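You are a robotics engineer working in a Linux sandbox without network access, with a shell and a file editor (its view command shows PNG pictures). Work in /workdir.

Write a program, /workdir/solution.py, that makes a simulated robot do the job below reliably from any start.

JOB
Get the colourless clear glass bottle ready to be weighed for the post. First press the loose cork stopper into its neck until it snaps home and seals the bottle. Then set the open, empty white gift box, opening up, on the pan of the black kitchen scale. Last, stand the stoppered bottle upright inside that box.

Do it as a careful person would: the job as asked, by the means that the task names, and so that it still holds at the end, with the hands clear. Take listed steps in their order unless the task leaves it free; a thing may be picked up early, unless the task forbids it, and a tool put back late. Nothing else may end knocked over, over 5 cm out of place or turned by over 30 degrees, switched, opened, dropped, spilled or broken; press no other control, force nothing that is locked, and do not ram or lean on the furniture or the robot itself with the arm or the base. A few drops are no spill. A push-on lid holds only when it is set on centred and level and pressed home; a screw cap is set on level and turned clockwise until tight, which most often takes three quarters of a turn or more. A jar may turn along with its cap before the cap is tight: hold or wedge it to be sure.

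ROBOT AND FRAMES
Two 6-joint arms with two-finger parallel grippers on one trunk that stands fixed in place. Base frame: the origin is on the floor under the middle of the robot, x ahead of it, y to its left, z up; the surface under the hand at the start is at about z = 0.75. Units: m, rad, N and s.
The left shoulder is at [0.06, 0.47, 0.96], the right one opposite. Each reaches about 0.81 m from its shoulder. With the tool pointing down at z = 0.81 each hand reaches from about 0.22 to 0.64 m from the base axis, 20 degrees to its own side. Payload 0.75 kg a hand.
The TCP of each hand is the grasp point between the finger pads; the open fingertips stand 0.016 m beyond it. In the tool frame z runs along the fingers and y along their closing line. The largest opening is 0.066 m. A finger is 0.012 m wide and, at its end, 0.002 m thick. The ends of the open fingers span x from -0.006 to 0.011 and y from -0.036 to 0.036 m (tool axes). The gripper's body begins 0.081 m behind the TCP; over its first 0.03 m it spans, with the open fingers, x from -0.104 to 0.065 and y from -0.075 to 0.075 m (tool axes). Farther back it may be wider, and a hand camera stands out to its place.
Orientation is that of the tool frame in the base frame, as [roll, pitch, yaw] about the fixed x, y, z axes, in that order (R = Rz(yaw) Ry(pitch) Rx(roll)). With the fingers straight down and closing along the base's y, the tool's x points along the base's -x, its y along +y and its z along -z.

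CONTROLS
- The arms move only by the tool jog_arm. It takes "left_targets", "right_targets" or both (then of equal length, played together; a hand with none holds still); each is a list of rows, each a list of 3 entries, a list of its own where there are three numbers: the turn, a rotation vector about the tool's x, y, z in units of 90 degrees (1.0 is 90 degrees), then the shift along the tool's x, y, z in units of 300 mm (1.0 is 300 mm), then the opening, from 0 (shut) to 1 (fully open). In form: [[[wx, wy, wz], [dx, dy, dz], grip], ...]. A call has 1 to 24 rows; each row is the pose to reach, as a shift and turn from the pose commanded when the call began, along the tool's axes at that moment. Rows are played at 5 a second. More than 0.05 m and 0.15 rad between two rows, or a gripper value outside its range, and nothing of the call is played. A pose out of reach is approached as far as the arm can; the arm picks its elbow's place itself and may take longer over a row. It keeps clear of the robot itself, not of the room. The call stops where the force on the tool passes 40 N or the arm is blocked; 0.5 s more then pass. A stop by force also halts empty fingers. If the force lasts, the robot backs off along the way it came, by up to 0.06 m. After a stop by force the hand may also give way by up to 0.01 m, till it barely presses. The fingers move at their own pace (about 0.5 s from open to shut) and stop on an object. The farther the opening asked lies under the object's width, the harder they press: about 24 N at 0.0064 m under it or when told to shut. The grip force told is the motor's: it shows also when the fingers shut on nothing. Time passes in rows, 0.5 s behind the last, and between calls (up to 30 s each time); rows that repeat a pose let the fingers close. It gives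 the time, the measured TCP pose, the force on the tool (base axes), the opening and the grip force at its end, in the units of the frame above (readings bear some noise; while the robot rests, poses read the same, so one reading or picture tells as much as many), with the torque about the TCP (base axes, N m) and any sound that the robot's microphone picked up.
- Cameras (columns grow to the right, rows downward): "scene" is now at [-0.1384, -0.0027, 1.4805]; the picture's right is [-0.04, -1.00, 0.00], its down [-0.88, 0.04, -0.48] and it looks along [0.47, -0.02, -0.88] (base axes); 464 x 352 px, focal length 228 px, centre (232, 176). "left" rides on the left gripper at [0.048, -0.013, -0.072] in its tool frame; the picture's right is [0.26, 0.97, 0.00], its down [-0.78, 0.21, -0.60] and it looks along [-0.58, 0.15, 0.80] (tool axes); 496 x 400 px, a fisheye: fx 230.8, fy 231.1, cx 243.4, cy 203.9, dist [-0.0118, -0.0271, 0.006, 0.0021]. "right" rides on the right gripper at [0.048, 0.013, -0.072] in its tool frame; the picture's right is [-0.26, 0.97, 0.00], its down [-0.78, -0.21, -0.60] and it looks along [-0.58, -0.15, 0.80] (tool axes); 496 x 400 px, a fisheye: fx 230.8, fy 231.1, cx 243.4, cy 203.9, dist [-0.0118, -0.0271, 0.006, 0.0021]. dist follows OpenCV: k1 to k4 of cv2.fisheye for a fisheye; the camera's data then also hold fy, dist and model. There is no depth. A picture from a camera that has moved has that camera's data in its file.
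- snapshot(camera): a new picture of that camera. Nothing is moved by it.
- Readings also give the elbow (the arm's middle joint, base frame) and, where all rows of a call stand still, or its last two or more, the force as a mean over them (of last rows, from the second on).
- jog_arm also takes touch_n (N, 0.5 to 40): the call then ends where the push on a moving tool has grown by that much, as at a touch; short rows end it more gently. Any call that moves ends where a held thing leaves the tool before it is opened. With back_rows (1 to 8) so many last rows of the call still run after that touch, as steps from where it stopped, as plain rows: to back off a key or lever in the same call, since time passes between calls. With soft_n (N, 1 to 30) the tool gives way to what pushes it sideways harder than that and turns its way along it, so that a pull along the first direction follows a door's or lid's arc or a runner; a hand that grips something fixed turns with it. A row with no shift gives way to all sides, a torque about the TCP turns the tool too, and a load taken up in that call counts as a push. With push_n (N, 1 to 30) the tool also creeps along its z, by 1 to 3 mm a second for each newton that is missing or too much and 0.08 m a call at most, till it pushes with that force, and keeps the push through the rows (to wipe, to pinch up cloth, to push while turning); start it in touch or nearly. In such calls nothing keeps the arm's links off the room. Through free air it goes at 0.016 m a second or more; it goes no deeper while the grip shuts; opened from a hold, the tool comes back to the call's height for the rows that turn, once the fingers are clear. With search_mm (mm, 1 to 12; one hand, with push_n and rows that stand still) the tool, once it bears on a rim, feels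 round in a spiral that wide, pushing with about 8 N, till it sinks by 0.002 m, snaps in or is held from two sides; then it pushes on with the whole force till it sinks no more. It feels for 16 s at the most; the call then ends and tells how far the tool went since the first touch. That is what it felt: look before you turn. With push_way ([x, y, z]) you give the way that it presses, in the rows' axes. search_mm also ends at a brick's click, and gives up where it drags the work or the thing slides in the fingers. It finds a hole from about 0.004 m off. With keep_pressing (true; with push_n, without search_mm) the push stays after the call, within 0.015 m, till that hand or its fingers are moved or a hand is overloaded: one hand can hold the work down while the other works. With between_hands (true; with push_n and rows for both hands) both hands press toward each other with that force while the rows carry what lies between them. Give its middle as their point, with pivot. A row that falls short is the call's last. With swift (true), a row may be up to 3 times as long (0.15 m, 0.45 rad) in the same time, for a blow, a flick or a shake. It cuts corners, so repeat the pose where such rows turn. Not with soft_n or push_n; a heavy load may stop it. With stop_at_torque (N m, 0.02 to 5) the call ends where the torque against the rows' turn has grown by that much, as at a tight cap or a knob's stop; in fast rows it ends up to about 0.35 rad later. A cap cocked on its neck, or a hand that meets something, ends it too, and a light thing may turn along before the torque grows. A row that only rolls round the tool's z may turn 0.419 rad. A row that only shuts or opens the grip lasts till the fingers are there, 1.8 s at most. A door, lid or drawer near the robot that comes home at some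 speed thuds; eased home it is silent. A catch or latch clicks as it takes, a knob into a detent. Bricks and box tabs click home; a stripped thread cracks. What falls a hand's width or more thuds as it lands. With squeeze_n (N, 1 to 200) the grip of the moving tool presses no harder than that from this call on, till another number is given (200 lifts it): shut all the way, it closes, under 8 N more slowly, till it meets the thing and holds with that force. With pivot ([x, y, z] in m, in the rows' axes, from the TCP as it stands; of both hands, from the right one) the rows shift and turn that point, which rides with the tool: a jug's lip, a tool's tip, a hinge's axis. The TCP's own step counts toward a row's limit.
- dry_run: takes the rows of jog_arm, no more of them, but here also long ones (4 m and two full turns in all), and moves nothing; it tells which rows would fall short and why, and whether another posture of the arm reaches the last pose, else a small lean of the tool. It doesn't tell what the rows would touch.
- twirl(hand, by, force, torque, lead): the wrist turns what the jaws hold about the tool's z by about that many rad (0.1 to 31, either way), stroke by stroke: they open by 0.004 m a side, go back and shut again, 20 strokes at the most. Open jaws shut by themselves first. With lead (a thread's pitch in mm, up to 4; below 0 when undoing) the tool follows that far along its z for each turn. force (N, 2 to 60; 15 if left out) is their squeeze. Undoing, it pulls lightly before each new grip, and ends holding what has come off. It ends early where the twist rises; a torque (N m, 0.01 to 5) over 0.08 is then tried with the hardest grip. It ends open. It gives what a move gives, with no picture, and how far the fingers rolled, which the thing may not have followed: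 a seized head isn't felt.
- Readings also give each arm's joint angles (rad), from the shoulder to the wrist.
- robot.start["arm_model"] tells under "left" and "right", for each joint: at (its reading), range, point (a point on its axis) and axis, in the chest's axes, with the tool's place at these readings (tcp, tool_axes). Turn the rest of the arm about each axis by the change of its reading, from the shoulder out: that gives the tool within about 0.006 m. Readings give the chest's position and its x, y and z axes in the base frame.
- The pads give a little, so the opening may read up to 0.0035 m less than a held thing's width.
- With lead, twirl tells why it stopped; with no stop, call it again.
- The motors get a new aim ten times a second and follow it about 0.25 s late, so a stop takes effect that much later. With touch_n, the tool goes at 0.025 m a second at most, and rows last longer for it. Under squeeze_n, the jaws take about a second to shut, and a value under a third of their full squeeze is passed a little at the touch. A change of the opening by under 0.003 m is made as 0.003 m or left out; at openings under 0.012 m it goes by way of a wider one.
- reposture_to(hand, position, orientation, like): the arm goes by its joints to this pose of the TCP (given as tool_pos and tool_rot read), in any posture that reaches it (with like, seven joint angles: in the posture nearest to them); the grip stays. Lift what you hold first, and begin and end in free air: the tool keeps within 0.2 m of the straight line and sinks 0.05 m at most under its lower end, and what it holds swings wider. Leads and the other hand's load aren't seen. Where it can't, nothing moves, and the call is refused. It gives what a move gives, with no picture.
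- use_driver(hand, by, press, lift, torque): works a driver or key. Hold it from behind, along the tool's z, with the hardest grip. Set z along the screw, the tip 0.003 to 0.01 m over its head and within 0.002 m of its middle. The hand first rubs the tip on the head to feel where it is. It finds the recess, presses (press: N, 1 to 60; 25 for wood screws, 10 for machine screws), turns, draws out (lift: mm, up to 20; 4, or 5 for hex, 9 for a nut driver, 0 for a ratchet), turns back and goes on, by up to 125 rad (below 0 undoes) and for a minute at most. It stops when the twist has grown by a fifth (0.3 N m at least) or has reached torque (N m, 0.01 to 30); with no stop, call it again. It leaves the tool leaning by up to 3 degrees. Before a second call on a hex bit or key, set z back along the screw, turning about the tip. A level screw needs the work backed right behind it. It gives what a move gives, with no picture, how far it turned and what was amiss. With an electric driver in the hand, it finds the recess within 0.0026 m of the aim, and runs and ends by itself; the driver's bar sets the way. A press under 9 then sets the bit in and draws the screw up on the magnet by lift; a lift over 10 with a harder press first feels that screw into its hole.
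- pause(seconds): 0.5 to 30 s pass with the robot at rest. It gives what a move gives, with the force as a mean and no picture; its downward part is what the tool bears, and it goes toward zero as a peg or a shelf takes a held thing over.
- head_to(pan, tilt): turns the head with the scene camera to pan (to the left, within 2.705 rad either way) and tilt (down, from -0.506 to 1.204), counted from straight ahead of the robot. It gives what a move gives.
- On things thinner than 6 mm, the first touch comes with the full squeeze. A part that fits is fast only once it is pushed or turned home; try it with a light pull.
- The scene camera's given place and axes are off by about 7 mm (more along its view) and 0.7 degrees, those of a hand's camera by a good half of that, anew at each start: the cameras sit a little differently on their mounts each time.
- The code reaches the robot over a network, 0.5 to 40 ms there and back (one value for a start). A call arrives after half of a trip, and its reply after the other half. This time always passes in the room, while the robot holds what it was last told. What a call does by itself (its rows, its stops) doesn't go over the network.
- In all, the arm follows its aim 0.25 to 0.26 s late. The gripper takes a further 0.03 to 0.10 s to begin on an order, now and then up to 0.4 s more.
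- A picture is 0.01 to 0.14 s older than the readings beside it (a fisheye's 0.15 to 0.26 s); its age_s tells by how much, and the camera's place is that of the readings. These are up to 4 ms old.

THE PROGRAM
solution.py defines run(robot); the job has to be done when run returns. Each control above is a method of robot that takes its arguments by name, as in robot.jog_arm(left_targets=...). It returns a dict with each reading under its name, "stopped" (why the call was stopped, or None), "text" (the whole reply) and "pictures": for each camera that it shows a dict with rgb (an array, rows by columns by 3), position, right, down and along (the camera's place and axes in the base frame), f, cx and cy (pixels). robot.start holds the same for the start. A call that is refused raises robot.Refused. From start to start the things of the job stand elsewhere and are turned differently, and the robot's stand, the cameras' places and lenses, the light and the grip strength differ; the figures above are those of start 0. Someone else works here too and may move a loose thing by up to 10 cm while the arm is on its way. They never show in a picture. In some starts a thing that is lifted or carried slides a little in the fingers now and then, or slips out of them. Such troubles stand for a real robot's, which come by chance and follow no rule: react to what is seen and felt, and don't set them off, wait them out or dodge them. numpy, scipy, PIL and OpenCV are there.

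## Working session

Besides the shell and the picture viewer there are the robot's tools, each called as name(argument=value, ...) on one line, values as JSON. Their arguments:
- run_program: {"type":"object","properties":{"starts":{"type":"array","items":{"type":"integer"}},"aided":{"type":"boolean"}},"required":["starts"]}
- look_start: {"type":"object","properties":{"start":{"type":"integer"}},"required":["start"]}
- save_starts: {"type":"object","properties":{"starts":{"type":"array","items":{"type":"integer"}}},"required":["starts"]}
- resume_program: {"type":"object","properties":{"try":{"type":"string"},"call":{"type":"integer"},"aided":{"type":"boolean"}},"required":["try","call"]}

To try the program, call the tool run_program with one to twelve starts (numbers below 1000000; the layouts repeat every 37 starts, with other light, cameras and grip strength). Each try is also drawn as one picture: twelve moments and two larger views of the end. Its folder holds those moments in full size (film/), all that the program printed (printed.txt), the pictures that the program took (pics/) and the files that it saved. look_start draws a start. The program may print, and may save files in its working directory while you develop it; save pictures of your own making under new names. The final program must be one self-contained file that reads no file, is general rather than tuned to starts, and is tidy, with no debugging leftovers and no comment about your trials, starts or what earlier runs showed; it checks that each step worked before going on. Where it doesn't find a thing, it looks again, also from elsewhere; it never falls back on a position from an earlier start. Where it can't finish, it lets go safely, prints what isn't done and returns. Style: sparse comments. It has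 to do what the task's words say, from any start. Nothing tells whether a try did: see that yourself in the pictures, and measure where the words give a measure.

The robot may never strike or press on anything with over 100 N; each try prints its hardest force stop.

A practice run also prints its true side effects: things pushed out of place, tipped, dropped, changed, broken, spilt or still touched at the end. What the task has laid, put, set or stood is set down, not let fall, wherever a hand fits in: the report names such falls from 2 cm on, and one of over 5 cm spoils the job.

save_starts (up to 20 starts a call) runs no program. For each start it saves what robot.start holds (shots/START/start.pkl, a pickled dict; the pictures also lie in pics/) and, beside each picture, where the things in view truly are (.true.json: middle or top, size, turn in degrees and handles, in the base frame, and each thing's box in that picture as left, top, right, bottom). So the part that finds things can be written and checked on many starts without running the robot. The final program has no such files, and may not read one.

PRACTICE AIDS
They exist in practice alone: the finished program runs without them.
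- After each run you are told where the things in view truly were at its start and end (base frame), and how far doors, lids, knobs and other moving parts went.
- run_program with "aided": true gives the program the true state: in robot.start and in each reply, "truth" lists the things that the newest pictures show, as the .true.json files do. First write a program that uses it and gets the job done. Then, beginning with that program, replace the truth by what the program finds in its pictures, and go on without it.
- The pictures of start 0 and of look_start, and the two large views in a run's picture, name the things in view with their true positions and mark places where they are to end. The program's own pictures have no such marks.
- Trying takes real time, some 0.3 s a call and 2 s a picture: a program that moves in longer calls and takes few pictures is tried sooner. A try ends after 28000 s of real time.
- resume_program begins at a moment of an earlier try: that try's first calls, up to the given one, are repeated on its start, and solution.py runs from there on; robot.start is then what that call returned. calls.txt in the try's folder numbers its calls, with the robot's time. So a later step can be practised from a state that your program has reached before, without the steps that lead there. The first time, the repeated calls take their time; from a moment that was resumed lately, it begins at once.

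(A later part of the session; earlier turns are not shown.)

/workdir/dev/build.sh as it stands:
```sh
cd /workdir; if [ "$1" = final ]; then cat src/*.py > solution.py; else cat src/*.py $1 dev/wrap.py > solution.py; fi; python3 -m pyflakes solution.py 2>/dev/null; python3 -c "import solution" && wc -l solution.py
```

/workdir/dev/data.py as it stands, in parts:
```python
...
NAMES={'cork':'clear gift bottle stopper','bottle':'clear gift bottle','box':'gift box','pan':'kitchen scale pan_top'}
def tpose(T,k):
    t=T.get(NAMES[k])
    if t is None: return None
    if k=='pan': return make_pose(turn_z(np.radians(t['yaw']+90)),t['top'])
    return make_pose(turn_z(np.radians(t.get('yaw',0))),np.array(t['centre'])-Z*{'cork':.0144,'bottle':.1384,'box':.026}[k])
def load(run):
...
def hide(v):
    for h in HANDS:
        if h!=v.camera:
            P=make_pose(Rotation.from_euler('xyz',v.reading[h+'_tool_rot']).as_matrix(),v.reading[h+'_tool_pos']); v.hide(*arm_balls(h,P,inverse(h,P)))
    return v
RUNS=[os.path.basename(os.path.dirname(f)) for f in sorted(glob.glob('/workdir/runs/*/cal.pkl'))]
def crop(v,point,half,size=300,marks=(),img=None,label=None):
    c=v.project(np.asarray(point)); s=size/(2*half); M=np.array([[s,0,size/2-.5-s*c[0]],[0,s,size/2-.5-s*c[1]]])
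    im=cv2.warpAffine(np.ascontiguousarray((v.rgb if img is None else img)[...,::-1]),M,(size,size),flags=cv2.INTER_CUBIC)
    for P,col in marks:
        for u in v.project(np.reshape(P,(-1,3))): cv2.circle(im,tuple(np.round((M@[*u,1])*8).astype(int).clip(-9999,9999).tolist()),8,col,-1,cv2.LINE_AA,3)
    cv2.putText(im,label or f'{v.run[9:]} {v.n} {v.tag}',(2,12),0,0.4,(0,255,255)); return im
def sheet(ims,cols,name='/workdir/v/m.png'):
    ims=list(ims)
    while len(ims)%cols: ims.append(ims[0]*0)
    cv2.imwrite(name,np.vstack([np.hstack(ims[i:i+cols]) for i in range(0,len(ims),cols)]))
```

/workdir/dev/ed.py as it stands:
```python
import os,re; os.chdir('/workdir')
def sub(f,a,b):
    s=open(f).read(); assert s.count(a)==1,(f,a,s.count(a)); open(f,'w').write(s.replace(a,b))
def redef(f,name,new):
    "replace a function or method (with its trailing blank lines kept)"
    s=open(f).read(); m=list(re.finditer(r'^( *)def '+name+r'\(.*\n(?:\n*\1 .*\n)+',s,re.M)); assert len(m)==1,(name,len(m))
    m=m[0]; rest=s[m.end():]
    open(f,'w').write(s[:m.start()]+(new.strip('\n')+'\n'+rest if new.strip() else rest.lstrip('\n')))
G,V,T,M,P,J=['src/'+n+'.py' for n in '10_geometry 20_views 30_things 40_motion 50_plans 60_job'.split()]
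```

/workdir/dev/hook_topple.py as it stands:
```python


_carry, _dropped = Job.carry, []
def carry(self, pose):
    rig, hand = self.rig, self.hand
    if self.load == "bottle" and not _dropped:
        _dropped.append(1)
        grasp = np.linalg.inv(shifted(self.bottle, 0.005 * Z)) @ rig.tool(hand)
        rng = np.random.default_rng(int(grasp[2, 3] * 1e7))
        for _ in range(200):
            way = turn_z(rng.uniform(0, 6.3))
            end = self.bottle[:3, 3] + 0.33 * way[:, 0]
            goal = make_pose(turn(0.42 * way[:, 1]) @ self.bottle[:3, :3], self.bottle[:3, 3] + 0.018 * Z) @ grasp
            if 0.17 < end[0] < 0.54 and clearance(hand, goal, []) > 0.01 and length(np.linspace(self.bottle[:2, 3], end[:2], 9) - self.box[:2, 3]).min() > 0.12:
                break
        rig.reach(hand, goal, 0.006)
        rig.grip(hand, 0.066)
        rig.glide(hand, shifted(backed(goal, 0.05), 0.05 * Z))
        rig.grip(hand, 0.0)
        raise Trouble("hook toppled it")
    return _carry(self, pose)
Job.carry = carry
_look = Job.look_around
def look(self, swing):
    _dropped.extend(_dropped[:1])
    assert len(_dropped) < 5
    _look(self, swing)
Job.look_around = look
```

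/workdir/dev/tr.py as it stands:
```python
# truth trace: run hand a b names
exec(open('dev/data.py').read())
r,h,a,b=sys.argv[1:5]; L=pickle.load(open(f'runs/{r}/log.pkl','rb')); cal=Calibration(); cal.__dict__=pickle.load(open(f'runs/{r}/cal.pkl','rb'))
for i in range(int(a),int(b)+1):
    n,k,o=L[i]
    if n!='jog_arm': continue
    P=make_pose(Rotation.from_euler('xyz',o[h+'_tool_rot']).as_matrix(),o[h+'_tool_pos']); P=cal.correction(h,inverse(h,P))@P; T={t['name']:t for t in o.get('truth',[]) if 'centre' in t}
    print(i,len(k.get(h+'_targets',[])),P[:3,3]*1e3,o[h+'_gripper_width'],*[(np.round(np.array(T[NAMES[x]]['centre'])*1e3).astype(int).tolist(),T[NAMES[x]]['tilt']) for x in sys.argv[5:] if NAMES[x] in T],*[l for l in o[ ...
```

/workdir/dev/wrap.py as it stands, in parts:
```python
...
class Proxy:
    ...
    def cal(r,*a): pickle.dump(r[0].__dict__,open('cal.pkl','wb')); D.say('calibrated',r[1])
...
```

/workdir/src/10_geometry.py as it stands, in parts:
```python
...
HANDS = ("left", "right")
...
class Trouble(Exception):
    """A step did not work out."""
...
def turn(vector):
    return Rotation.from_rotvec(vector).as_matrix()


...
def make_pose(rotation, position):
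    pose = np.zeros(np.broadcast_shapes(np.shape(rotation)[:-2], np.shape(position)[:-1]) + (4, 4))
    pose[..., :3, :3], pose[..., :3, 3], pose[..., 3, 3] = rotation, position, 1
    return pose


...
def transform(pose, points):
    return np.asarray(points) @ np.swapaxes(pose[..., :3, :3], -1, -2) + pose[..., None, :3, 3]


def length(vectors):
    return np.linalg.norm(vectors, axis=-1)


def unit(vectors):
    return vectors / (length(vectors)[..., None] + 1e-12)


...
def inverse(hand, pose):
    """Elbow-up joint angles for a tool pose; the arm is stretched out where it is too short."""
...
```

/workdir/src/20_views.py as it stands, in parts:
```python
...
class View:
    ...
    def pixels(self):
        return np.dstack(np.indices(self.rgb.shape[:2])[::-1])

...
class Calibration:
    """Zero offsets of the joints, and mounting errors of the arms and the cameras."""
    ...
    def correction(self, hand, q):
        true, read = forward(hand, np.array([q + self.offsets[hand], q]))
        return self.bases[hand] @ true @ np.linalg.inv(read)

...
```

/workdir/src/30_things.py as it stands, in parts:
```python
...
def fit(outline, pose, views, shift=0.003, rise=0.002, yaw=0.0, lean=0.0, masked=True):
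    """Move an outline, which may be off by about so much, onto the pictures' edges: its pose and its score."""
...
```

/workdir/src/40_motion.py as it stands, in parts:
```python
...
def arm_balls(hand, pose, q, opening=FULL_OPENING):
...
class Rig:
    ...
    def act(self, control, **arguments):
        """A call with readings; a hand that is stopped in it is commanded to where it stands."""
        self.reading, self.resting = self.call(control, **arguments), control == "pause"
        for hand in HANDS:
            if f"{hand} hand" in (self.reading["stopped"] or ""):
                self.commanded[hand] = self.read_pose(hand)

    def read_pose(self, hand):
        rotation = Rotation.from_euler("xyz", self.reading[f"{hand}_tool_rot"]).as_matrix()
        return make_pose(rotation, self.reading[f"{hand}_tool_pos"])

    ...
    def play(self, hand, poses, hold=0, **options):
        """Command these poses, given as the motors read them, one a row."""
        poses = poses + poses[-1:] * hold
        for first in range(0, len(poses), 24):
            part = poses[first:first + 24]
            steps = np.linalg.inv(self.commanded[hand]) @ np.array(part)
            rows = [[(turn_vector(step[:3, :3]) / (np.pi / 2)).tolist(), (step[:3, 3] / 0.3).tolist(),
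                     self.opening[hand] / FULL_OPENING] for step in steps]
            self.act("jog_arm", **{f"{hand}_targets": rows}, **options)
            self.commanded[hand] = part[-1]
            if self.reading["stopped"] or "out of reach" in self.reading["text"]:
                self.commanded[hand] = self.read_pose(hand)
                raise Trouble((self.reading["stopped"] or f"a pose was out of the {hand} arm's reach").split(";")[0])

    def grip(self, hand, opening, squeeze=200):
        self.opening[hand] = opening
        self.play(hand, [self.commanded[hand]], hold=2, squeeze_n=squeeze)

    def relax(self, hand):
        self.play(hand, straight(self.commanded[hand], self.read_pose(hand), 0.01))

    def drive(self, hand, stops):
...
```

```bash
cd /workdir && python3 dev/tr.py 019_start18 right 200 221 box bottle | cut -c1-100;  python3 dev/tr.py 019_start18 right 288 295 box | cut -c1-100; python3 dev/tr.py 019_start55 right 272 283 box | cut -c1-100; awk -F'[][]' '($2>=200 && $2<=219)' runs/019_start18/dev.txt | grep -E "reach|grip|bend" | cut -c1-110
```

```text
200 3 [480.5  -5.4 795.6] 0.0257 ([439, 26, 776], 0) ([325, -37, 888], 0)
201 1 [483.2  -3.1 794.9] 0.0257 ([439, 26, 776], 0) ([325, -37, 888], 0)
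202 1 [482.8  -3.5 794.7] 0.0257 ([439, 26, 776], 0) ([325, -37, 888], 0)
203 1 [479.4  -5.6 793.6] 0.0257 ([439, 26, 776], 0) ([325, -37, 888], 0)
204 1 [481.   -4.9 795.3] 0.0257 ([439, 26, 776], 0) ([325, -37, 888], 0)
205 1 [481.6  -4.6 796. ] 0.0257 ([439, 26, 776], 0) ([325, -37, 888], 0)
210 3 [482.8  -3.4 798. ] 0.0023 ([439, 26, 776], 0) ([325, -37, 888], 0)
214 1 [482.9  -3.4 798.5] 0.0023 ([440, 26, 776], 0) ([325, -37, 888], 0)
215 1 [482.9  -3.6 798.6] 0.0023 ([440, 26, 776], 0) ([325, -37, 888], 0)
216 1 [483.   -3.  800.3] 0.0023 ([440, 27, 778], 1) ([325, -37, 888], 0)
217 1 [482.5  -3.5 800.6] 0.0023 ([439, 26, 778], 1) ([325, -37, 888], 0)
218 1 [483.8  -2.9 805. ] 0.0023 ([441, 27, 782], 1) ([325, -37, 888], 0)
219 4 [479.6  -3.4 832.3] 0.0 ([432, 26, 776], 0) ([325, -37, 888], 0)
220 1 [479.6  -3.5 832.3] 0.0 ([432, 26, 776], 0) ([325, -37, 888], 0)
221 3 [480.5  -4.4 831.9] 0.0259 ([432, 26, 776], 0) ([325, -37, 888], 0)
289 3 [476.5   0.1 800. ] 0.0025 ([431, 26, 776], 0)
293 1 [478.2   1.5 806.8] 0.0034 ([433, 28, 776], 0)
294 3 [477.9   1.6 844. ] 0.0 ([440, 25, 776], 0)
295 1 [477.9   1.5 843.9] 0.0 ([440, 25, 776], 0)
275 1 [478.2   0.9 797.7] 0.0026 ([437, 29, 776], 0)
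276 1 [478.4   1.  798.1] 0.0022 ([437, 30, 776], 0)
277 1 [478.4   1.5 800.4] 0.0022 ([437, 30, 778], 1)
278 1 [478.    1.1 800.5] 0.0022 ([437, 30, 779], 1)
279 1 [479.7   2.4 807.3] 0.0022 ([439, 31, 785], 1)
280 3 [477.6   0.8 832.3] 0.0022 ([440, 27, 783], 8)
281 1 [479.7   3.6 843. ] 0.0022 ([446, 28, 788], 15)
282 9 [490.  -32.9 839.6] 0.0 ([449, 17, 776], 0)
283 1 [490.1 -32.9 839.7] 0.0 ([449, 17, 776], 0)
[204] reach r [0.4809, -0.0049, 0.7953] ld [5, 6, 27] F [-1, -1, -8] 0.0257 
[205] bend r [0.4815, -0.0046, 0.796] ld [1, 2, 7] F [-13, -14, 0] 0.0257 
[210] grip r [0.4827, -0.0034, 0.798] ld [0, 1, 5] F [6, 5, 1] 0.0023 
```

```bash
cd /workdir && cat > dev/t2.py <<'E'
exec(open('dev/data.py').read())
for r,a,b in (('019_start18',209,220),('019_start18',286,295),('019_start55',270,283),('019_start26',192,212)):
    L=pickle.load(open(f'runs/{r}/log.pkl','rb')); print(r)
    for i in range(a,b):
        n,k,o=L[i]
        if n=='snapshot': continue
        T={t['name']:t for t in o.get('truth',[]) if 'centre' in t}.get('gift box',{})
        print(i,n[:3],o['clock'],o['right_gripper_width'],o['right_gripper_force'],o['right_contact_force'],T.get('yaw'),k.get('squeeze_n',''))
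V=load('019_start18'); W=load('019_start55')
sheet([crop(v,tpose(v.T,'box')[:3,3]+.05*Z,170 if v.camera=='right' else 70,400) for v in [v for v in V if v.n in range(206,210)]+[v for v in V if v.n in range(283,289)][-3:]],3)
E
python3 dev/t2.py
```

```text
019_start18
210 jog 250.5 0.0023 13.5 [5.5, 5.2, 1.0] 52.0 12
211 pau 251.5 0.0023 13.4 [5.3, 4.4, 1.1] 52.0 
214 jog 252.5 0.0023 13.4 [20.0, 19.9, -5.2] 52.0 
215 jog 253.3 0.0023 13.3 [6.3, 6.2, -7.3] 52.0 
216 jog 254.0 0.0023 13.9 [22.1, 22.6, -6.6] 52.0 
217 jog 254.7 0.0023 13.7 [2.1, 0.9, -7.9] 52.0 
218 jog 255.4 0.0023 13.3 [16.3, 17.4, -7.9] 52.0 
219 jog 257.7 0.0 22.1 [2.6, 3.8, 0.3] 59.0 
019_start18
289 jog 353.5 0.0025 13.1 [-2.0, -1.7, 0.5] 58.0 12
290 pau 354.5 0.0025 13.2 [-1.7, -1.7, 0.2] 58.0 
293 jog 355.4 0.0034 0.5 [11.4, 12.8, -8.1] 58.0 
294 jog 357.4 0.0 24.6 [8.9, 10.1, 1.2] 54.0 
019_start55
271 jog 324.4 0.0022 13.5 [3.8, 4.3, -0.2] 143.0 12
272 pau 325.4 0.0022 13.1 [2.1, 3.6, 0.2] 143.0 
275 jog 326.6 0.0026 13.3 [18.8, 20.7, -6.4] 142.0 
276 jog 327.3 0.0022 12.8 [20.9, 21.2, -6.2] 142.0 
277 jog 328.1 0.0022 13.2 [18.1, 20.7, -7.7] 142.0 
278 jog 328.8 0.0022 13.5 [0.7, 1.1, -8.5] 142.0 
279 jog 329.5 0.0022 13.9 [22.8, 23.8, -6.2] 142.0 
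280 jog 330.7 0.0022 13.2 [-1.1, -1.9, -10.2] 142.0 
281 jog 331.5 0.0022 13.6 [-1.2, -1.7, -6.7] 141.0 
282 jog 333.7 0.0 4.3 [-5.9, -5.3, -1.3] 143.0 
019_start26
192 jog 240.8 0.026 0.1 [3.8, 5.4, 4.8] 142.0 
193 jog 241.6 0.026 0.0 [-5.6, -4.6, 0.5] 142.0 
194 pau 242.6 0.026 0.1 [-2.5, -2.6, 0.5] 142.0 
198 jog 245.7 0.0025 13.2 [-9.6, -8.9, 0.4] 142.0 12
199 pau 246.7 0.0025 13.9 [-7.6, -7.9, 0.5] 142.0 
202 jog 247.7 0.0025 13.9 [7.4, 6.4, -6.5] 142.0 
203 jog 248.4 0.0025 13.7 [-6.7, -7.7, -6.7] 142.0 
204 jog 249.1 0.0025 13.7 [-6.3, -7.2, -7.0] 142.0 
205 jog 249.9 0.0025 13.6 [10.7, 12.4, -8.1] 142.0 
206 jog 250.6 0.0025 13.7 [20.1, 21.1, -8.7] 142.0 
207 jog 252.0 0.0025 13.5 [9.5, 8.0, -8.0] 142.0 
208 jog 252.9 0.0025 13.2 [-3.2, -4.9, -9.6] 142.0 
209 jog 253.7 0.0025 13.9 [8.7, 9.6, -7.3] 142.0 
210 jog 255.2 0.0025 14.1 [19.9, 18.2, -6.5] 142.0 
211 jog 259.6 0.0025 13.4 [13.7, 9.3, -8.7] 180.0 
```

View /workdir/v/m.png

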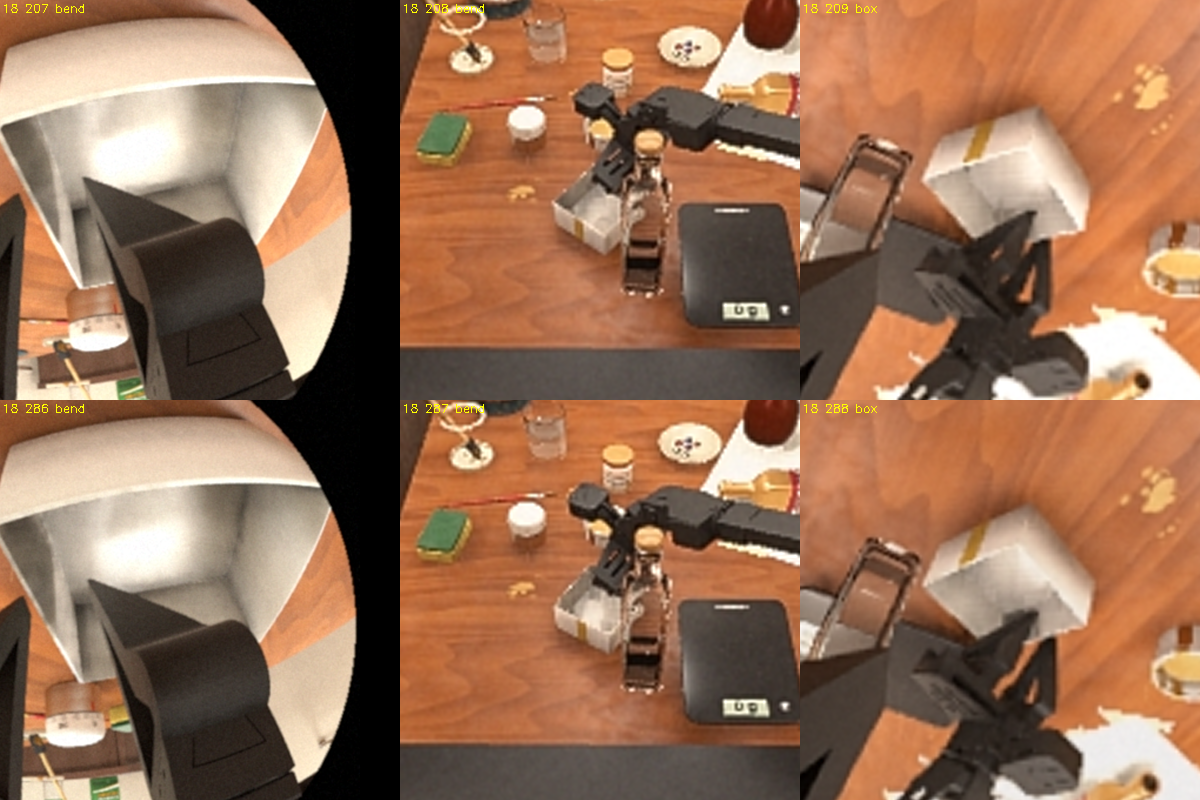

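```bash
cd /workdir; cat > dev/dips.py <<'E'
exec(open('dev/data.py').read())
import collections
tot=collections.Counter()
for r in RUNS:
    if not re.match(sys.argv[1],r): continue
    L=pickle.load(open(f'runs/{r}/log.pkl','rb')); cal=Calibration(); cal.__dict__=pickle.load(open(f'runs/{r}/cal.pkl','rb')); out=[]
    for h in HANDS:
        g=1; ref=None
        for i,(n,k,o) in enumerate(L):
            if h+'_tool_pos' not in o: continue
            if h+'_targets' in k: g=k[h+'_targets'][-1][2]
            w,f=o[h+'_gripper_width'],o[h+'_gripper_force']
            if g>0: ref=None; continue
            P=make_pose(Rotation.from_euler('xyz',o[h+'_tool_rot']).as_matrix(),o[h+'_tool_pos']); P=cal.correction(h,inverse(h,P))@P; T={t['name']:t for t in o.get('truth',[]) if 'centre' in t}
            if ref is None: ref=f; what='box' if w<.01 else 'cork' if P[2,3]<.9 else 'bottle'; rel=None; t0=tl=o['clock']; lost=False
            if lost: continue
            tot[what]+=o['clock']-tl; tl=o['clock']
            if w<.001: out.append(f'OUT {what}{h[0]}@{i} t{tl-t0:.0f}'); lost=True; continue
            if f<.7*ref: out.append(f'dip {what}@{i} {f}N w{w}')
            if NAMES[what] in T:
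                p=transform(np.linalg.inv(P),T[NAMES[what]]['centre'])[0]
                if rel is not None:
                    dz=(P[:3,:3]@(p-rel))[2]*1e3
                    if dz<-2.7: out.append(f'slide {what}{h[0]}@{i} t{tl-t0:.0f} {dz:.0f}')
                rel=p
    if out: print(r,'; '.join(out))
print(tot)
E
python3 dev/dips.py '0(08|09|1[0-579])'
```

```text
008_start8 slide boxl@146 t8 -9; slide boxl@183 t2 -5; slide boxl@190 t7 -5
009_start3 slide boxl@161 t11 -4; slide bottlel@260 t6 -7
010_start36 slide corkl@77 t11 -3; slide corkl@83 t18 -3
011_start19 OUT bottlel@247 t5
012_start15 slide corkl@81 t9 -3; slide boxl@180 t5 -3; slide bottler@214 t2 -9
012_start29 slide boxl@240 t5 -4; slide bottlel@327 t2 -8
012_start36 slide boxr@214 t8 -11
012_start4 dip bottle@403 0.8N w0.0321; slide bottler@403 t4 -3; slide bottler@404 t4 -7
013_start14 OUT boxl@76 t0; slide corkl@156 t11 -5
013_start25 OUT boxl@78 t0
013_start5 OUT boxl@76 t0
013_start6 OUT boxl@79 t0
014_start14 OUT boxl@77 t0; slide corkl@155 t10 -6
014_start22 OUT boxl@76 t0; dip bottle@279 0.1N w0.0277; slide bottlel@279 t1 -7; slide boxr@236 t9 -13
014_start6 OUT boxl@77 t0; slide corkl@158 t12 -4
014_start9 OUT boxl@76 t0
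015_start34 OUT boxl@80 t0
015_start9 OUT boxl@76 t0; OUT bottlel@148 t4
017_start18 slide corkl@89 t25 -5
017_start26 slide boxl@158 t19 -4; OUT boxr@210 t11; slide boxr@286 t6 -30; OUT boxr@288 t8
017_start28 slide boxr@158 t5 -5; slide boxr@160 t10 -5
019_start18 slide boxl@167 t11 -4; OUT boxr@219 t7; dip box@293 0.5N w0.0034; slide boxr@293 t2 -6; OUT boxr@294 t4; slide boxr@371 t6 -7
019_start26 slide corkl@80 t13 -3
019_start37 dip bottle@199 0.4N w0.031; slide bottler@199 t1 -13; slide bottler@200 t3 -5
019_start40 slide boxl@168 t10 -3
019_start55 slide corkl@158 t96 -4; slide boxr@280 t6 -27; slide boxr@281 t7 -6; OUT boxr@282 t9; slide boxr@361 t11 -7
Counter({'cork': 3358.10000000001, 'bottle': 1123.100000000008, 'box': 988.4000000000017})
```

```bash
cd /workdir; cat > dev/t2.py <<'E'
exec(open('dev/data.py').read())
for r in RUNS:
    if not re.match('01[79]',r): continue
    V={v.n:v for v in load(r)}; out=[]
    for l in open(f'runs/{r}/dev.txt'):
        m=re.match(r'\[(\d+)\] (box|scale) expect \ws\w s=\S+ (\[.*?\])',l)
        if '== ' in l: step=l.split()[2]
        if not m or step!='move_box': continue
        n=int(m[1]); W=[hide(V[i]) for i in (n-2,n-1,n)]; v=W[0]
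        v.free=np.uint8(length(v.pixels()-v.centre)<.485*496); v.hide(*(p[1:] for p in arm_balls(v.camera,v.hand,v.joints,v.reading[v.camera+'_gripper_width'])))
        if m[2]=='box': B=fit(box_outline,make_pose(tpose(v.T,'box')[:3,:3],eval(m[3])),W,yaw=.04)[0]; g=np.linalg.inv(v.hand)@B; continue
        B=v.hand@g; res=[]
        for a in (0,.25,.4):
            ax=unit(np.cross(Z,(B-v.hand)[:3,3])); R=turn(a*ax); P=make_pose(R,v.hand[:3,3]-R@v.hand[:3,3]-a*.03*Z)@B
            F,s=fit(box_outline,P,W,rise=.003,lean=.04); res.append('%.2f'%s)
        out.append(' '.join(res)+' tilt%d'%v.T['gift box']['tilt'])
    if out: print(r,' | '.join(out))
E
python3 dev/t2.py
```

```text
017_start23 1.13 0.58 0.34 tilt1
017_start24 1.11 0.44 0.44 tilt1 | 0.88 0.62 0.47 tilt0
017_start26 0.96 0.44 0.40 tilt1 | 0.67 0.64 0.47 tilt1
017_start27 0.97 0.42 0.38 tilt2
017_start28 1.08 0.51 0.26 tilt6
017_start30 1.12 0.41 0.37 tilt1
017_start31 1.04 0.53 0.47 tilt1
017_start32 1.26 0.67 0.44 tilt4
017_start33 0.77 0.20 0.14 tilt2
019_start11 0.88 0.45 0.15 tilt1
019_start18 0.98 0.68 0.40 tilt3 | 1.00 0.62 0.43 tilt1
019_start20 0.89 0.32 0.17 tilt1
019_start26 1.01 0.43 0.41 tilt2 | 0.96 0.51 0.37 tilt1
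019_start37 1.11 0.57 0.55 tilt2
019_start40 1.13 0.60 0.41 tilt2
019_start43 0.74 0.48 0.37 tilt1
019_start46 1.01 0.48 0.30 tilt2
019_start55 0.98 0.67 0.33 tilt1 | 0.94 0.57 0.48 tilt1
019_start56 0.99 0.34 0.42 tilt3 | 1.02 0.55 0.43 tilt1
```

```bash
cd /workdir; sh dev/build.sh dev/hook_topple.py
```

```text
1476 solution.py
```

run_program(starts=[7,13,16,28], aided=true)

```text
start 7: the program ran to its end; ended at 488 s after 379 calls; force stops 0; side effects: none; picture: runs/020_start7/film.png
truly, at the start (base frame, m): clear gift bottle middle [0.403, 0.152, 0.888], turned 168.0 degrees; gift box middle [0.432, 0.023, 0.776], turned 176.0 degrees; kitchen scale pan top [0.368, -0.13, 0.768], turned -90.0 degrees; gift box top [0.432, 0.023, 0.754], turned 176.0 degrees; clear gift bottle stopper middle [0.32, 0.17, 0.764], turned -90.0 degrees; kitchen scale tare button middle [0.264, -0.185, 0.769], slid to -0.0 (shut 0.0, open 0.002); kitchen scale middle [0.35, -0.13, 0.759], turned -90.0 degrees
truly, at the end (base frame, m): clear gift bottle middle [0.376, -0.127, 0.91], turned -3.0 degrees; gift box middle [0.37, -0.13, 0.794], turned 180.0 degrees; kitchen scale pan top [0.368, -0.13, 0.768], turned -90.0 degrees; gift box top [0.37, -0.13, 0.772], turned 180.0 degrees; clear gift bottle stopper middle [0.376, -0.127, 1.047], turned 33.0 degrees; silver rhinestone strip middle [0.552, -0.37, 0.751], its own corners [[0.446, -0.333, 0.751], [0.442, -0.348, 0.751], [0.661, -0.399, 0.751], [0.665, -0.384, 0.751]], 100% lying open; sponge middle [0.6, 0.35, 0.766]; kitchen scale tare button middle [0.264, -0.185, 0.769], slid to -0.0 (shut 0.0, open 0.002); dial middle [0.61, 0.205, 0.798], turned to 0.0 degrees (shut 0.0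, open 355.0); kitchen scale middle [0.35, -0.13, 0.759], turned -90.0 degrees
truly, parts that move: kitchen scale tare button slides from 0 (shut) to 2 (open) mm: -0 at the start, -0 to -0 on the way, -0 at the end; dial turns from 0 (shut) to 355 (open) degrees: 0 at the start, 0 to 0 on the way, 0 at the end
Looking again: hook toppled it.
Done: the corked bottle stands in the box on the scale.

start 13: the program ran to its end; ended at 554 s after 359 calls; force stops 0; side effects: clear bottle tipped; picture: runs/020_start13/film.png
truly, at the start (base frame, m): clear gift bottle middle [0.311, 0.052, 0.888], turned 81.0 degrees; gift box middle [0.441, 0.106, 0.776], turned -120.0 degrees; kitchen scale pan top [0.368, -0.13, 0.768], turned -90.0 degrees; gift box top [0.441, 0.106, 0.754], turned -120.0 degrees; clear gift bottle stopper middle [0.32, 0.17, 0.764], turned -90.0 degrees; kitchen scale tare button middle [0.264, -0.185, 0.769], slid to -0.0 (shut 0.0, open 0.002); kitchen scale middle [0.35, -0.13, 0.759], turned -90.0 degrees
truly, at the end (base frame, m): clear gift bottle middle [0.486, 0.017, 0.779], turned 78.0 degrees; gift box middle [0.369, -0.126, 0.794], turned -90.0 degrees; kitchen scale pan top [0.368, -0.13, 0.768], turned -90.0 degrees; gift box top [0.369, -0.126, 0.772], turned -90.0 degrees; silver rhinestone strip middle [0.552, -0.37, 0.751], its own corners [[0.446, -0.333, 0.751], [0.442, -0.348, 0.751], [0.661, -0.399, 0.751], [0.665, -0.384, 0.751]], 100% lying open; sponge middle [0.6, 0.35, 0.766]; kitchen scale tare button middle [0.264, -0.185, 0.769], slid to -0.0 (shut 0.0, open 0.002); dial middle [0.61, 0.205, 0.798], turned to 0.0 degrees (shut 0.0, open 355.0); kitchen scale middle [0.35, -0.13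, 0.759], turned -90.0 degrees; kitchen timer middle [0.61, 0.205, 0.767], turned -80.0 degrees
truly, parts that move: kitchen scale tare button slides from 0 (shut) to 2 (open) mm: -0 at the start, -0 to -0 on the way, -0 at the end; dial turns from 0 (shut) to 355 (open) degrees: 0 at the start, 0 to 0 on the way, 0 at the end
Looking again: hook toppled it.
Looking again: the bottle was not found.
Looking again: the bottle was not found.
Looking again: neither hand can stand the bottle up.
CRASH AssertionError()

start 16: the program ran to its end; ended at 609 s after 408 calls; force stops 0; side effects: clear bottle tipped; picture: runs/020_start16/film.png
truly, at the start (base frame, m): clear gift bottle middle [0.265, 0.031, 0.888], turned 118.0 degrees; gift box middle [0.529, 0.004, 0.776], turned 136.0 degrees; kitchen scale pan top [0.418, -0.18, 0.768], turned -90.0 degrees; gift box top [0.529, 0.004, 0.754], turned 136.0 degrees; clear gift bottle stopper middle [0.37, 0.12, 0.764], turned -90.0 degrees; kitchen scale tare button middle [0.314, -0.235, 0.769], slid to -0.0 (shut 0.0, open 0.002); kitchen scale middle [0.4, -0.18, 0.759], turned -90.0 degrees
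truly, at the end (base frame, m): clear gift bottle middle [0.259, -0.135, 0.785], turned 178.0 degrees; gift box middle [0.421, -0.18, 0.794], turned 179.0 degrees; kitchen scale pan top [0.418, -0.18, 0.768], turned -90.0 degrees; gift box top [0.421, -0.18, 0.772], turned 179.0 degrees; clear gift bottle stopper middle [0.254, -0.271, 0.785], turned -2.0 degrees; kitchen scale tare button middle [0.314, -0.235, 0.769], slid to -0.0 (shut 0.0, open 0.002); kitchen scale middle [0.4, -0.18, 0.759], turned -90.0 degrees; silver rhinestone strip middle [0.602, -0.42, 0.751], its own corners [[0.496, -0.383, 0.751], [0.492, -0.398, 0.751], [0.711, -0.449, 0.751], [0.715, -0.434, 0.751]], 100% lying open
truly, parts that move: kitchen scale tare button slides from 0 (shut) to 2 (open) mm: -0 at the start, -0 to -0 on the way, -0 at the end; dial turns from 0 (shut) to 355 (open) degrees: 0 at the start, 0 to 0 on the way, 0 at the end
Looking again: a pose was out of the right arm's reach.
Looking again: neither hand can stand the bottle up.
Looking again: neither hand can stand the bottle up.
Looking again: neither hand can stand the bottle up.
CRASH AssertionError()

start 28: the program ran to its end; ended at 550 s after 388 calls; force stops 1, the hardest at 40 N; side effects: none; picture: runs/020_start28/film.png
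truly, at the start (base frame, m): clear gift bottle middle [0.314, 0.077, 0.888], turned 96.0 degrees; gift box middle [0.516, 0.04, 0.776], turned 76.0 degrees; kitchen scale pan top [0.418, -0.13, 0.768], turned -90.0 degrees; gift box top [0.516, 0.04, 0.754], turned 76.0 degrees; clear gift bottle stopper middle [0.37, 0.17, 0.764], turned -90.0 degrees; kitchen scale tare button middle [0.314, -0.185, 0.769], slid to -0.0 (shut 0.0, open 0.002); kitchen scale middle [0.4, -0.13, 0.759], turned -90.0 degrees
truly, at the end (base frame, m): clear gift bottle middle [0.303, 0.06, 0.888], turned 94.0 degrees; gift box middle [0.421, -0.13, 0.794], turned 90.0 degrees; kitchen scale pan top [0.418, -0.13, 0.768], turned -90.0 degrees; gift box top [0.421, -0.13, 0.772], turned 90.0 degrees; clear gift bottle stopper middle [0.303, 0.06, 1.025], turned -58.0 degrees; kitchen scale tare button middle [0.314, -0.185, 0.769], slid to -0.0 (shut 0.0, open 0.002); silver rhinestone strip middle [0.602, -0.37, 0.751], its own corners [[0.496, -0.333, 0.751], [0.492, -0.348, 0.751], [0.711, -0.399, 0.751], [0.715, -0.384, 0.751]], 100% lying open; sponge middle [0.65, 0.35, 0.766]; kitchen scale middle [0.4, -0.13, 0.759], turned -90.0 degrees; dial middle [0.66, 0.205, 0.798], turned to 0.0 degrees (shut 0.0, open 355.0)
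truly, parts that move: kitchen scale tare button slides from 0 (shut) to 2 (open) mm: -0 at the start, -0 to -0 on the way, -0 at the end; dial turns from 0 (shut) to 355 (open) degrees: 0 at the start, 0 to 0 on the way, 0 at the end
Looking again: a pose was out of the right arm's reach.
Looking again: the right hand did not get to its place.
Looking again: the right hand did not get to its place.
Looking again: the right hand did not get to its place.
CRASH AssertionError()
```

```bash
cd /workdir && sh dev/build.sh; awk -F'[][]' '($2>=180)' runs/020_start28/dev.txt | grep -E "reach|grip|TROUBLE|plan|found bottle|corked exp" | cut -c1-130 | head -24; n=$(grep -m1 "did not get" runs/020_start28/dev.txt | awk -F'[][]' '{print $2}'); python3 dev/tr.py 020_start28 right $((n-20)) $((n+2)) bottle | cut -c1-100; grep -E "found bottle|TROUBLE" runs/020_start13/dev.txt
```

```text
1448 solution.py
[182] grip r [0.3778, -0.1231, 0.8185] ld [0, -1, -1] F [-2, -1, -2] 0.0255 
[189] grip r [0.3993, -0.3599, 1.1298] ld [-1, 2, 6] F [0, 2, -7] 0.0654 
[189] plan bottle right 50
[192] corked expect r s=1.25 [0.3175, 0.0778, 0.7503] d [0.5, -2.3, 0.3] 0 [0.314, 0.077, 0.888] 0
[196] reach r [0.3065, 0.0549, 1.0244] ld [2, 1, -9] F [-5, -10, -2] 0.0654 
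[198] corked expect r s=0.87 [0.3177, 0.0781, 0.7503] d [0.4, 0.6, -0.2] 0 [0.314, 0.077, 0.888] 0
[202] reach r [0.3197, 0.0814, 0.997] ld [3, 3, -5] F [-8, -15, 0] 0.0654 
[206] grip r [0.3205, 0.0826, 0.9975] ld [2, 1, -6] F [-7, -16, 0] 0.0312 
[208] >> ["right hand out of reach, approached as far as the arm can: row 7 (row 7: the arm can't take that pose from this posture
[208] TROUBLE a pose was out of the right arm's reach
[212] reach r [0.3196, 0.0813, 1.0212] ld [-2, 6, -18] F [-7, -18, -7] 0.0312 
[214] grip r [0.3208, 0.0791, 1.0249] ld [-1, 2, -4] F [2, 5, -6] 0.057 
[216] grip r [0.3152, 0.0717, 1.147] ld [1, 10, -25] F [-8, -16, -9] 0.066 
[264] found bottle [0.307, 0.0619, 0.7496] 0 [0.303, 0.06, 0.888]
[264] plan bottle right 50
[267] corked expect r s=1.39 [0.3073, 0.0607, 0.7504] d [0.3, -1.2, 0.8] 0 [0.303, 0.06, 0.888] 0
[270] TROUBLE the right hand did not get to its place
[272] grip r [0.2891, 0.0259, 1.1445] ld [1, 5, -5] F [1, 0, -8] 0.066 
[320] found bottle [0.307, 0.0629, 0.7496] 0 [0.303, 0.06, 0.888]
[320] plan bottle right 50
[323] corked expect r s=1.36 [0.307, 0.0602, 0.7505] d [-0.0, -2.7, 0.9] 0 [0.303, 0.06, 0.888] 0
[326] TROUBLE the right hand did not get to its place
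[328] grip r [0.2884, 0.0274, 1.1524] ld [-1, 6, -5] F [0, 1, -8] 0.066 
[377] found bottle [0.307, 0.0633, 0.7492] 0 [0.303, 0.06, 0.888]
250 24 [ 391.4  -85.1 1176.8] 0.066 ([303, 60, 888], 0)
251 6 [ 415.1  -69.7 1191.8] 0.066 ([303, 60, 888], 0)
254 24 [ 425.2 -164.9 1144.5] 0.066 ([303, 60, 888], 0)
255 2 [ 425.5 -173.8 1143. ] 0.066 ([303, 60, 888], 0)
258 13 [ 435.9 -232.  1134.4] 0.066 ([303, 60, 888], 0)
261 6 [ 395.8 -371.7 1134.9] 0.066 ([303, 60, 888], 0)
265 15 [ 287.2   13.1 1090.7] 0.066 ([303, 60, 888], 0)
270 7 [ 295.2   34.2 1043.5] 0.066 ([303, 60, 888], 0)
271 5 [ 288.9   25.7 1143.5] 0.066 ([303, 60, 888], 0)
272 3 [ 289.1   25.9 1144.5] 0.066 ([303, 60, 888], 0)
[51] found bottle [0.3123, 0.052, 0.7503] 0 [0.311, 0.052, 0.888]
[206] TROUBLE hook toppled it
[258] TROUBLE the bottle was not found
[306] TROUBLE the bottle was not found
[356] found bottle [0.3518, 0.0458, 0.7755] 89 [0.486, 0.017, 0.779]
[356] TROUBLE neither hand can stand the bottle up
```

```bash
cd /workdir && grep -h "out of reach" runs/*/dev.txt | cut -c1-520 | sort | uniq | head -8; grep -l "reposture" runs/*/calls.txt; cat > dev/t2.py <<'E'
exec(open('dev/data.py').read())
L=pickle.load(open('runs/020_start28/log.pkl','rb'))
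print(L[208][2].keys()); print(L[208][2]['right_joint angles'], len(L[208][1]['right_targets']))
E
python3 dev/t2.py
```

```text
[208] >> ["right hand out of reach, approached as far as the arm can: row 7 (row 7: the arm can't take that pose from this posture; short by 0.004 m and 0.017 rad)"] None
[235] >> ["right hand out of reach, approached as far as the arm can: row 1 (row 1: the arm can't take that pose from this posture; short by 0.0 m and 0.052 rad)", 'heard: thud'] None
dict_keys(['stopped', 'text', 'clock', 'left_tool_pos', 'left_tool_rot', 'left_contact_force', 'left_torque', 'left_gripper_width', 'left_gripper_force', 'left_joint angles', 'left_elbow', 'right_tool_pos', 'right_tool_rot', 'right_contact_force', 'right_torque', 'right_gripper_width', 'right_gripper_force', 'right_joint angles', 'right_elbow', 'right hand out of reach, approached as far as the arm can', "right joints allow a turn about the tool's z of", 'chest position', 'chest axes', 'head pan, tilt', 'stops so far', 'truth', 'pictures'])
[1.087, 0.227, 0.0, 1.82, 1.258, 0.101, -1.318] 14
```

```bash
cd /workdir; cat > solution.py <<'E'
def run(robot):
    o=robot.start
    def show(o): print(o['clock'],o['right_tool_pos'],o['right_tool_rot'],o['right_joint angles'],o['right_gripper_width'],o['stopped'],[l for l in o['text'].split('\n') if not l.startswith(('left','right_','chest','head','clock'))])
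    show(o)
    for i in range(2):
        try: o=robot.reposture_to(hand='right',position=o['right_tool_pos'],orientation=o['right_tool_rot'],like=o['right_joint angles']); show(o)
        except robot.Refused as e: print(e)
    o=robot.jog_arm(right_targets=[[[0,0,0],[0,0,0],0]]*3); show(o)
E
```

```text
(no output)
```

resume_program(try="020_start28", call=208)

```text
start 28: the program ran to its end; ended at 257 s after 3 calls; force stops 1, the hardest at 40 N; side effects: clear bottle is still touched; picture: runs/021_start28/film.png
truly, at the start (base frame, m): clear gift bottle middle [0.314, 0.077, 0.888], turned 96.0 degrees; gift box middle [0.516, 0.04, 0.776], turned 76.0 degrees; kitchen scale pan top [0.418, -0.13, 0.768], turned -90.0 degrees; gift box top [0.516, 0.04, 0.754], turned 76.0 degrees; clear gift bottle stopper middle [0.37, 0.17, 0.764], turned -90.0 degrees; kitchen scale tare button middle [0.314, -0.185, 0.769], slid to -0.0 (shut 0.0, open 0.002); kitchen scale middle [0.4, -0.13, 0.759], turned -90.0 degrees
truly, at the end (base frame, m): clear gift bottle middle [0.318, 0.044, 0.891], turned 95.0 degrees; gift box middle [0.421, -0.13, 0.794], turned 90.0 degrees; kitchen scale pan top [0.418, -0.13, 0.768], turned -90.0 degrees; gift box top [0.421, -0.13, 0.772], turned 90.0 degrees; clear gift bottle stopper middle [0.312, 0.022, 1.025], turned -56.0 degrees; kitchen scale middle [0.4, -0.13, 0.759], turned -90.0 degrees; kitchen scale tare button middle [0.314, -0.185, 0.769], slid to -0.0 (shut 0.0, open 0.002); paint dish middle [0.67, 0.07, 0.767], turned -90.0 degrees; dial middle [0.66, 0.205, 0.798], turned to 0.0 degrees (shut 0.0, open 355.0); sponge middle [0.65, 0.35, 0.766]
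truly, parts that move: kitchen scale tare button slides from 0 (shut) to 2 (open) mm: -0 at the start, -0 to -0 on the way, -0 at the end; dial turns from 0 (shut) to 355 (open) degrees: 0 at the start, 0 to 0 on the way, 0 at the end
253.9 [0.3065, 0.0395, 1.0048] [-3.129, 1.066, -1.932] [1.087, 0.227, 0.0, 1.82, 1.258, 0.101, -1.318] 0.0312 None ["right hand out of reach, approached as far as the arm can: row 7 (row 7: the arm can't take that pose from this posture; short by 0.004 m and 0.017 rad)", "right joints allow a turn about the tool's z of: [4.538, -1.745]", 'stops so far: 1, the hardest at 40 N']
254.8 [0.307, 0.039, 0.9968] [-3.133, 1.054, -1.939] [1.087, 0.237, 0.0, 1.827, 1.299, 0.096, -1.356] 0.0312 None ['stops so far: 1, the hardest at 40 N']
255.6 [0.307, 0.0386, 0.9948] [-3.13, 1.049, -1.937] [1.086, 0.241, 0.0, 1.827, 1.264, 0.096, -1.321] 0.0312 None ['stops so far: 1, the hardest at 40 N']
256.7 [0.307, 0.0386, 0.9948] [-3.13, 1.049, -1.937] [1.086, 0.241, 0.0, 1.827, 1.264, 0.096, -1.321] 0.0312 None ["right joints allow a turn about the tool's z of: [4.538, -1.745]", 'stops so far: 1, the hardest at 40 N']
```

```bash
cd /workdir && cat > /tmp/e.py <<'E'
exec(open('dev/ed.py').read())
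sub(M,'''            if self.reading["stopped"] or "out of reach" in self.reading["text"]:
                self.commanded[hand] = self.read_pose(hand)
                raise Trouble((self.reading["stopped"] or f"a pose was out of the {hand} arm's reach").split(";")[0])
''','''            if self.reading["stopped"] or "out of reach" in self.reading["text"]:
                reason = self.reading["stopped"] or f"a pose was out of the {hand} arm's reach"
                self.anchor(hand)
                raise Trouble(reason.split(";")[0])

    def anchor(self, hand):
        """Command the pose that is read, so that the commanded pose, from which rows count, is known again."""
        self.commanded[hand] = self.read_pose(hand)
        self.act("reposture_to", hand=hand, position=self.reading[f"{hand}_tool_pos"],
                 orientation=self.reading[f"{hand}_tool_rot"], like=self.reading[f"{hand}_joint angles"])
''')
E
python3 /tmp/e.py; sh dev/build.sh
```

```text
1455 solution.py
```

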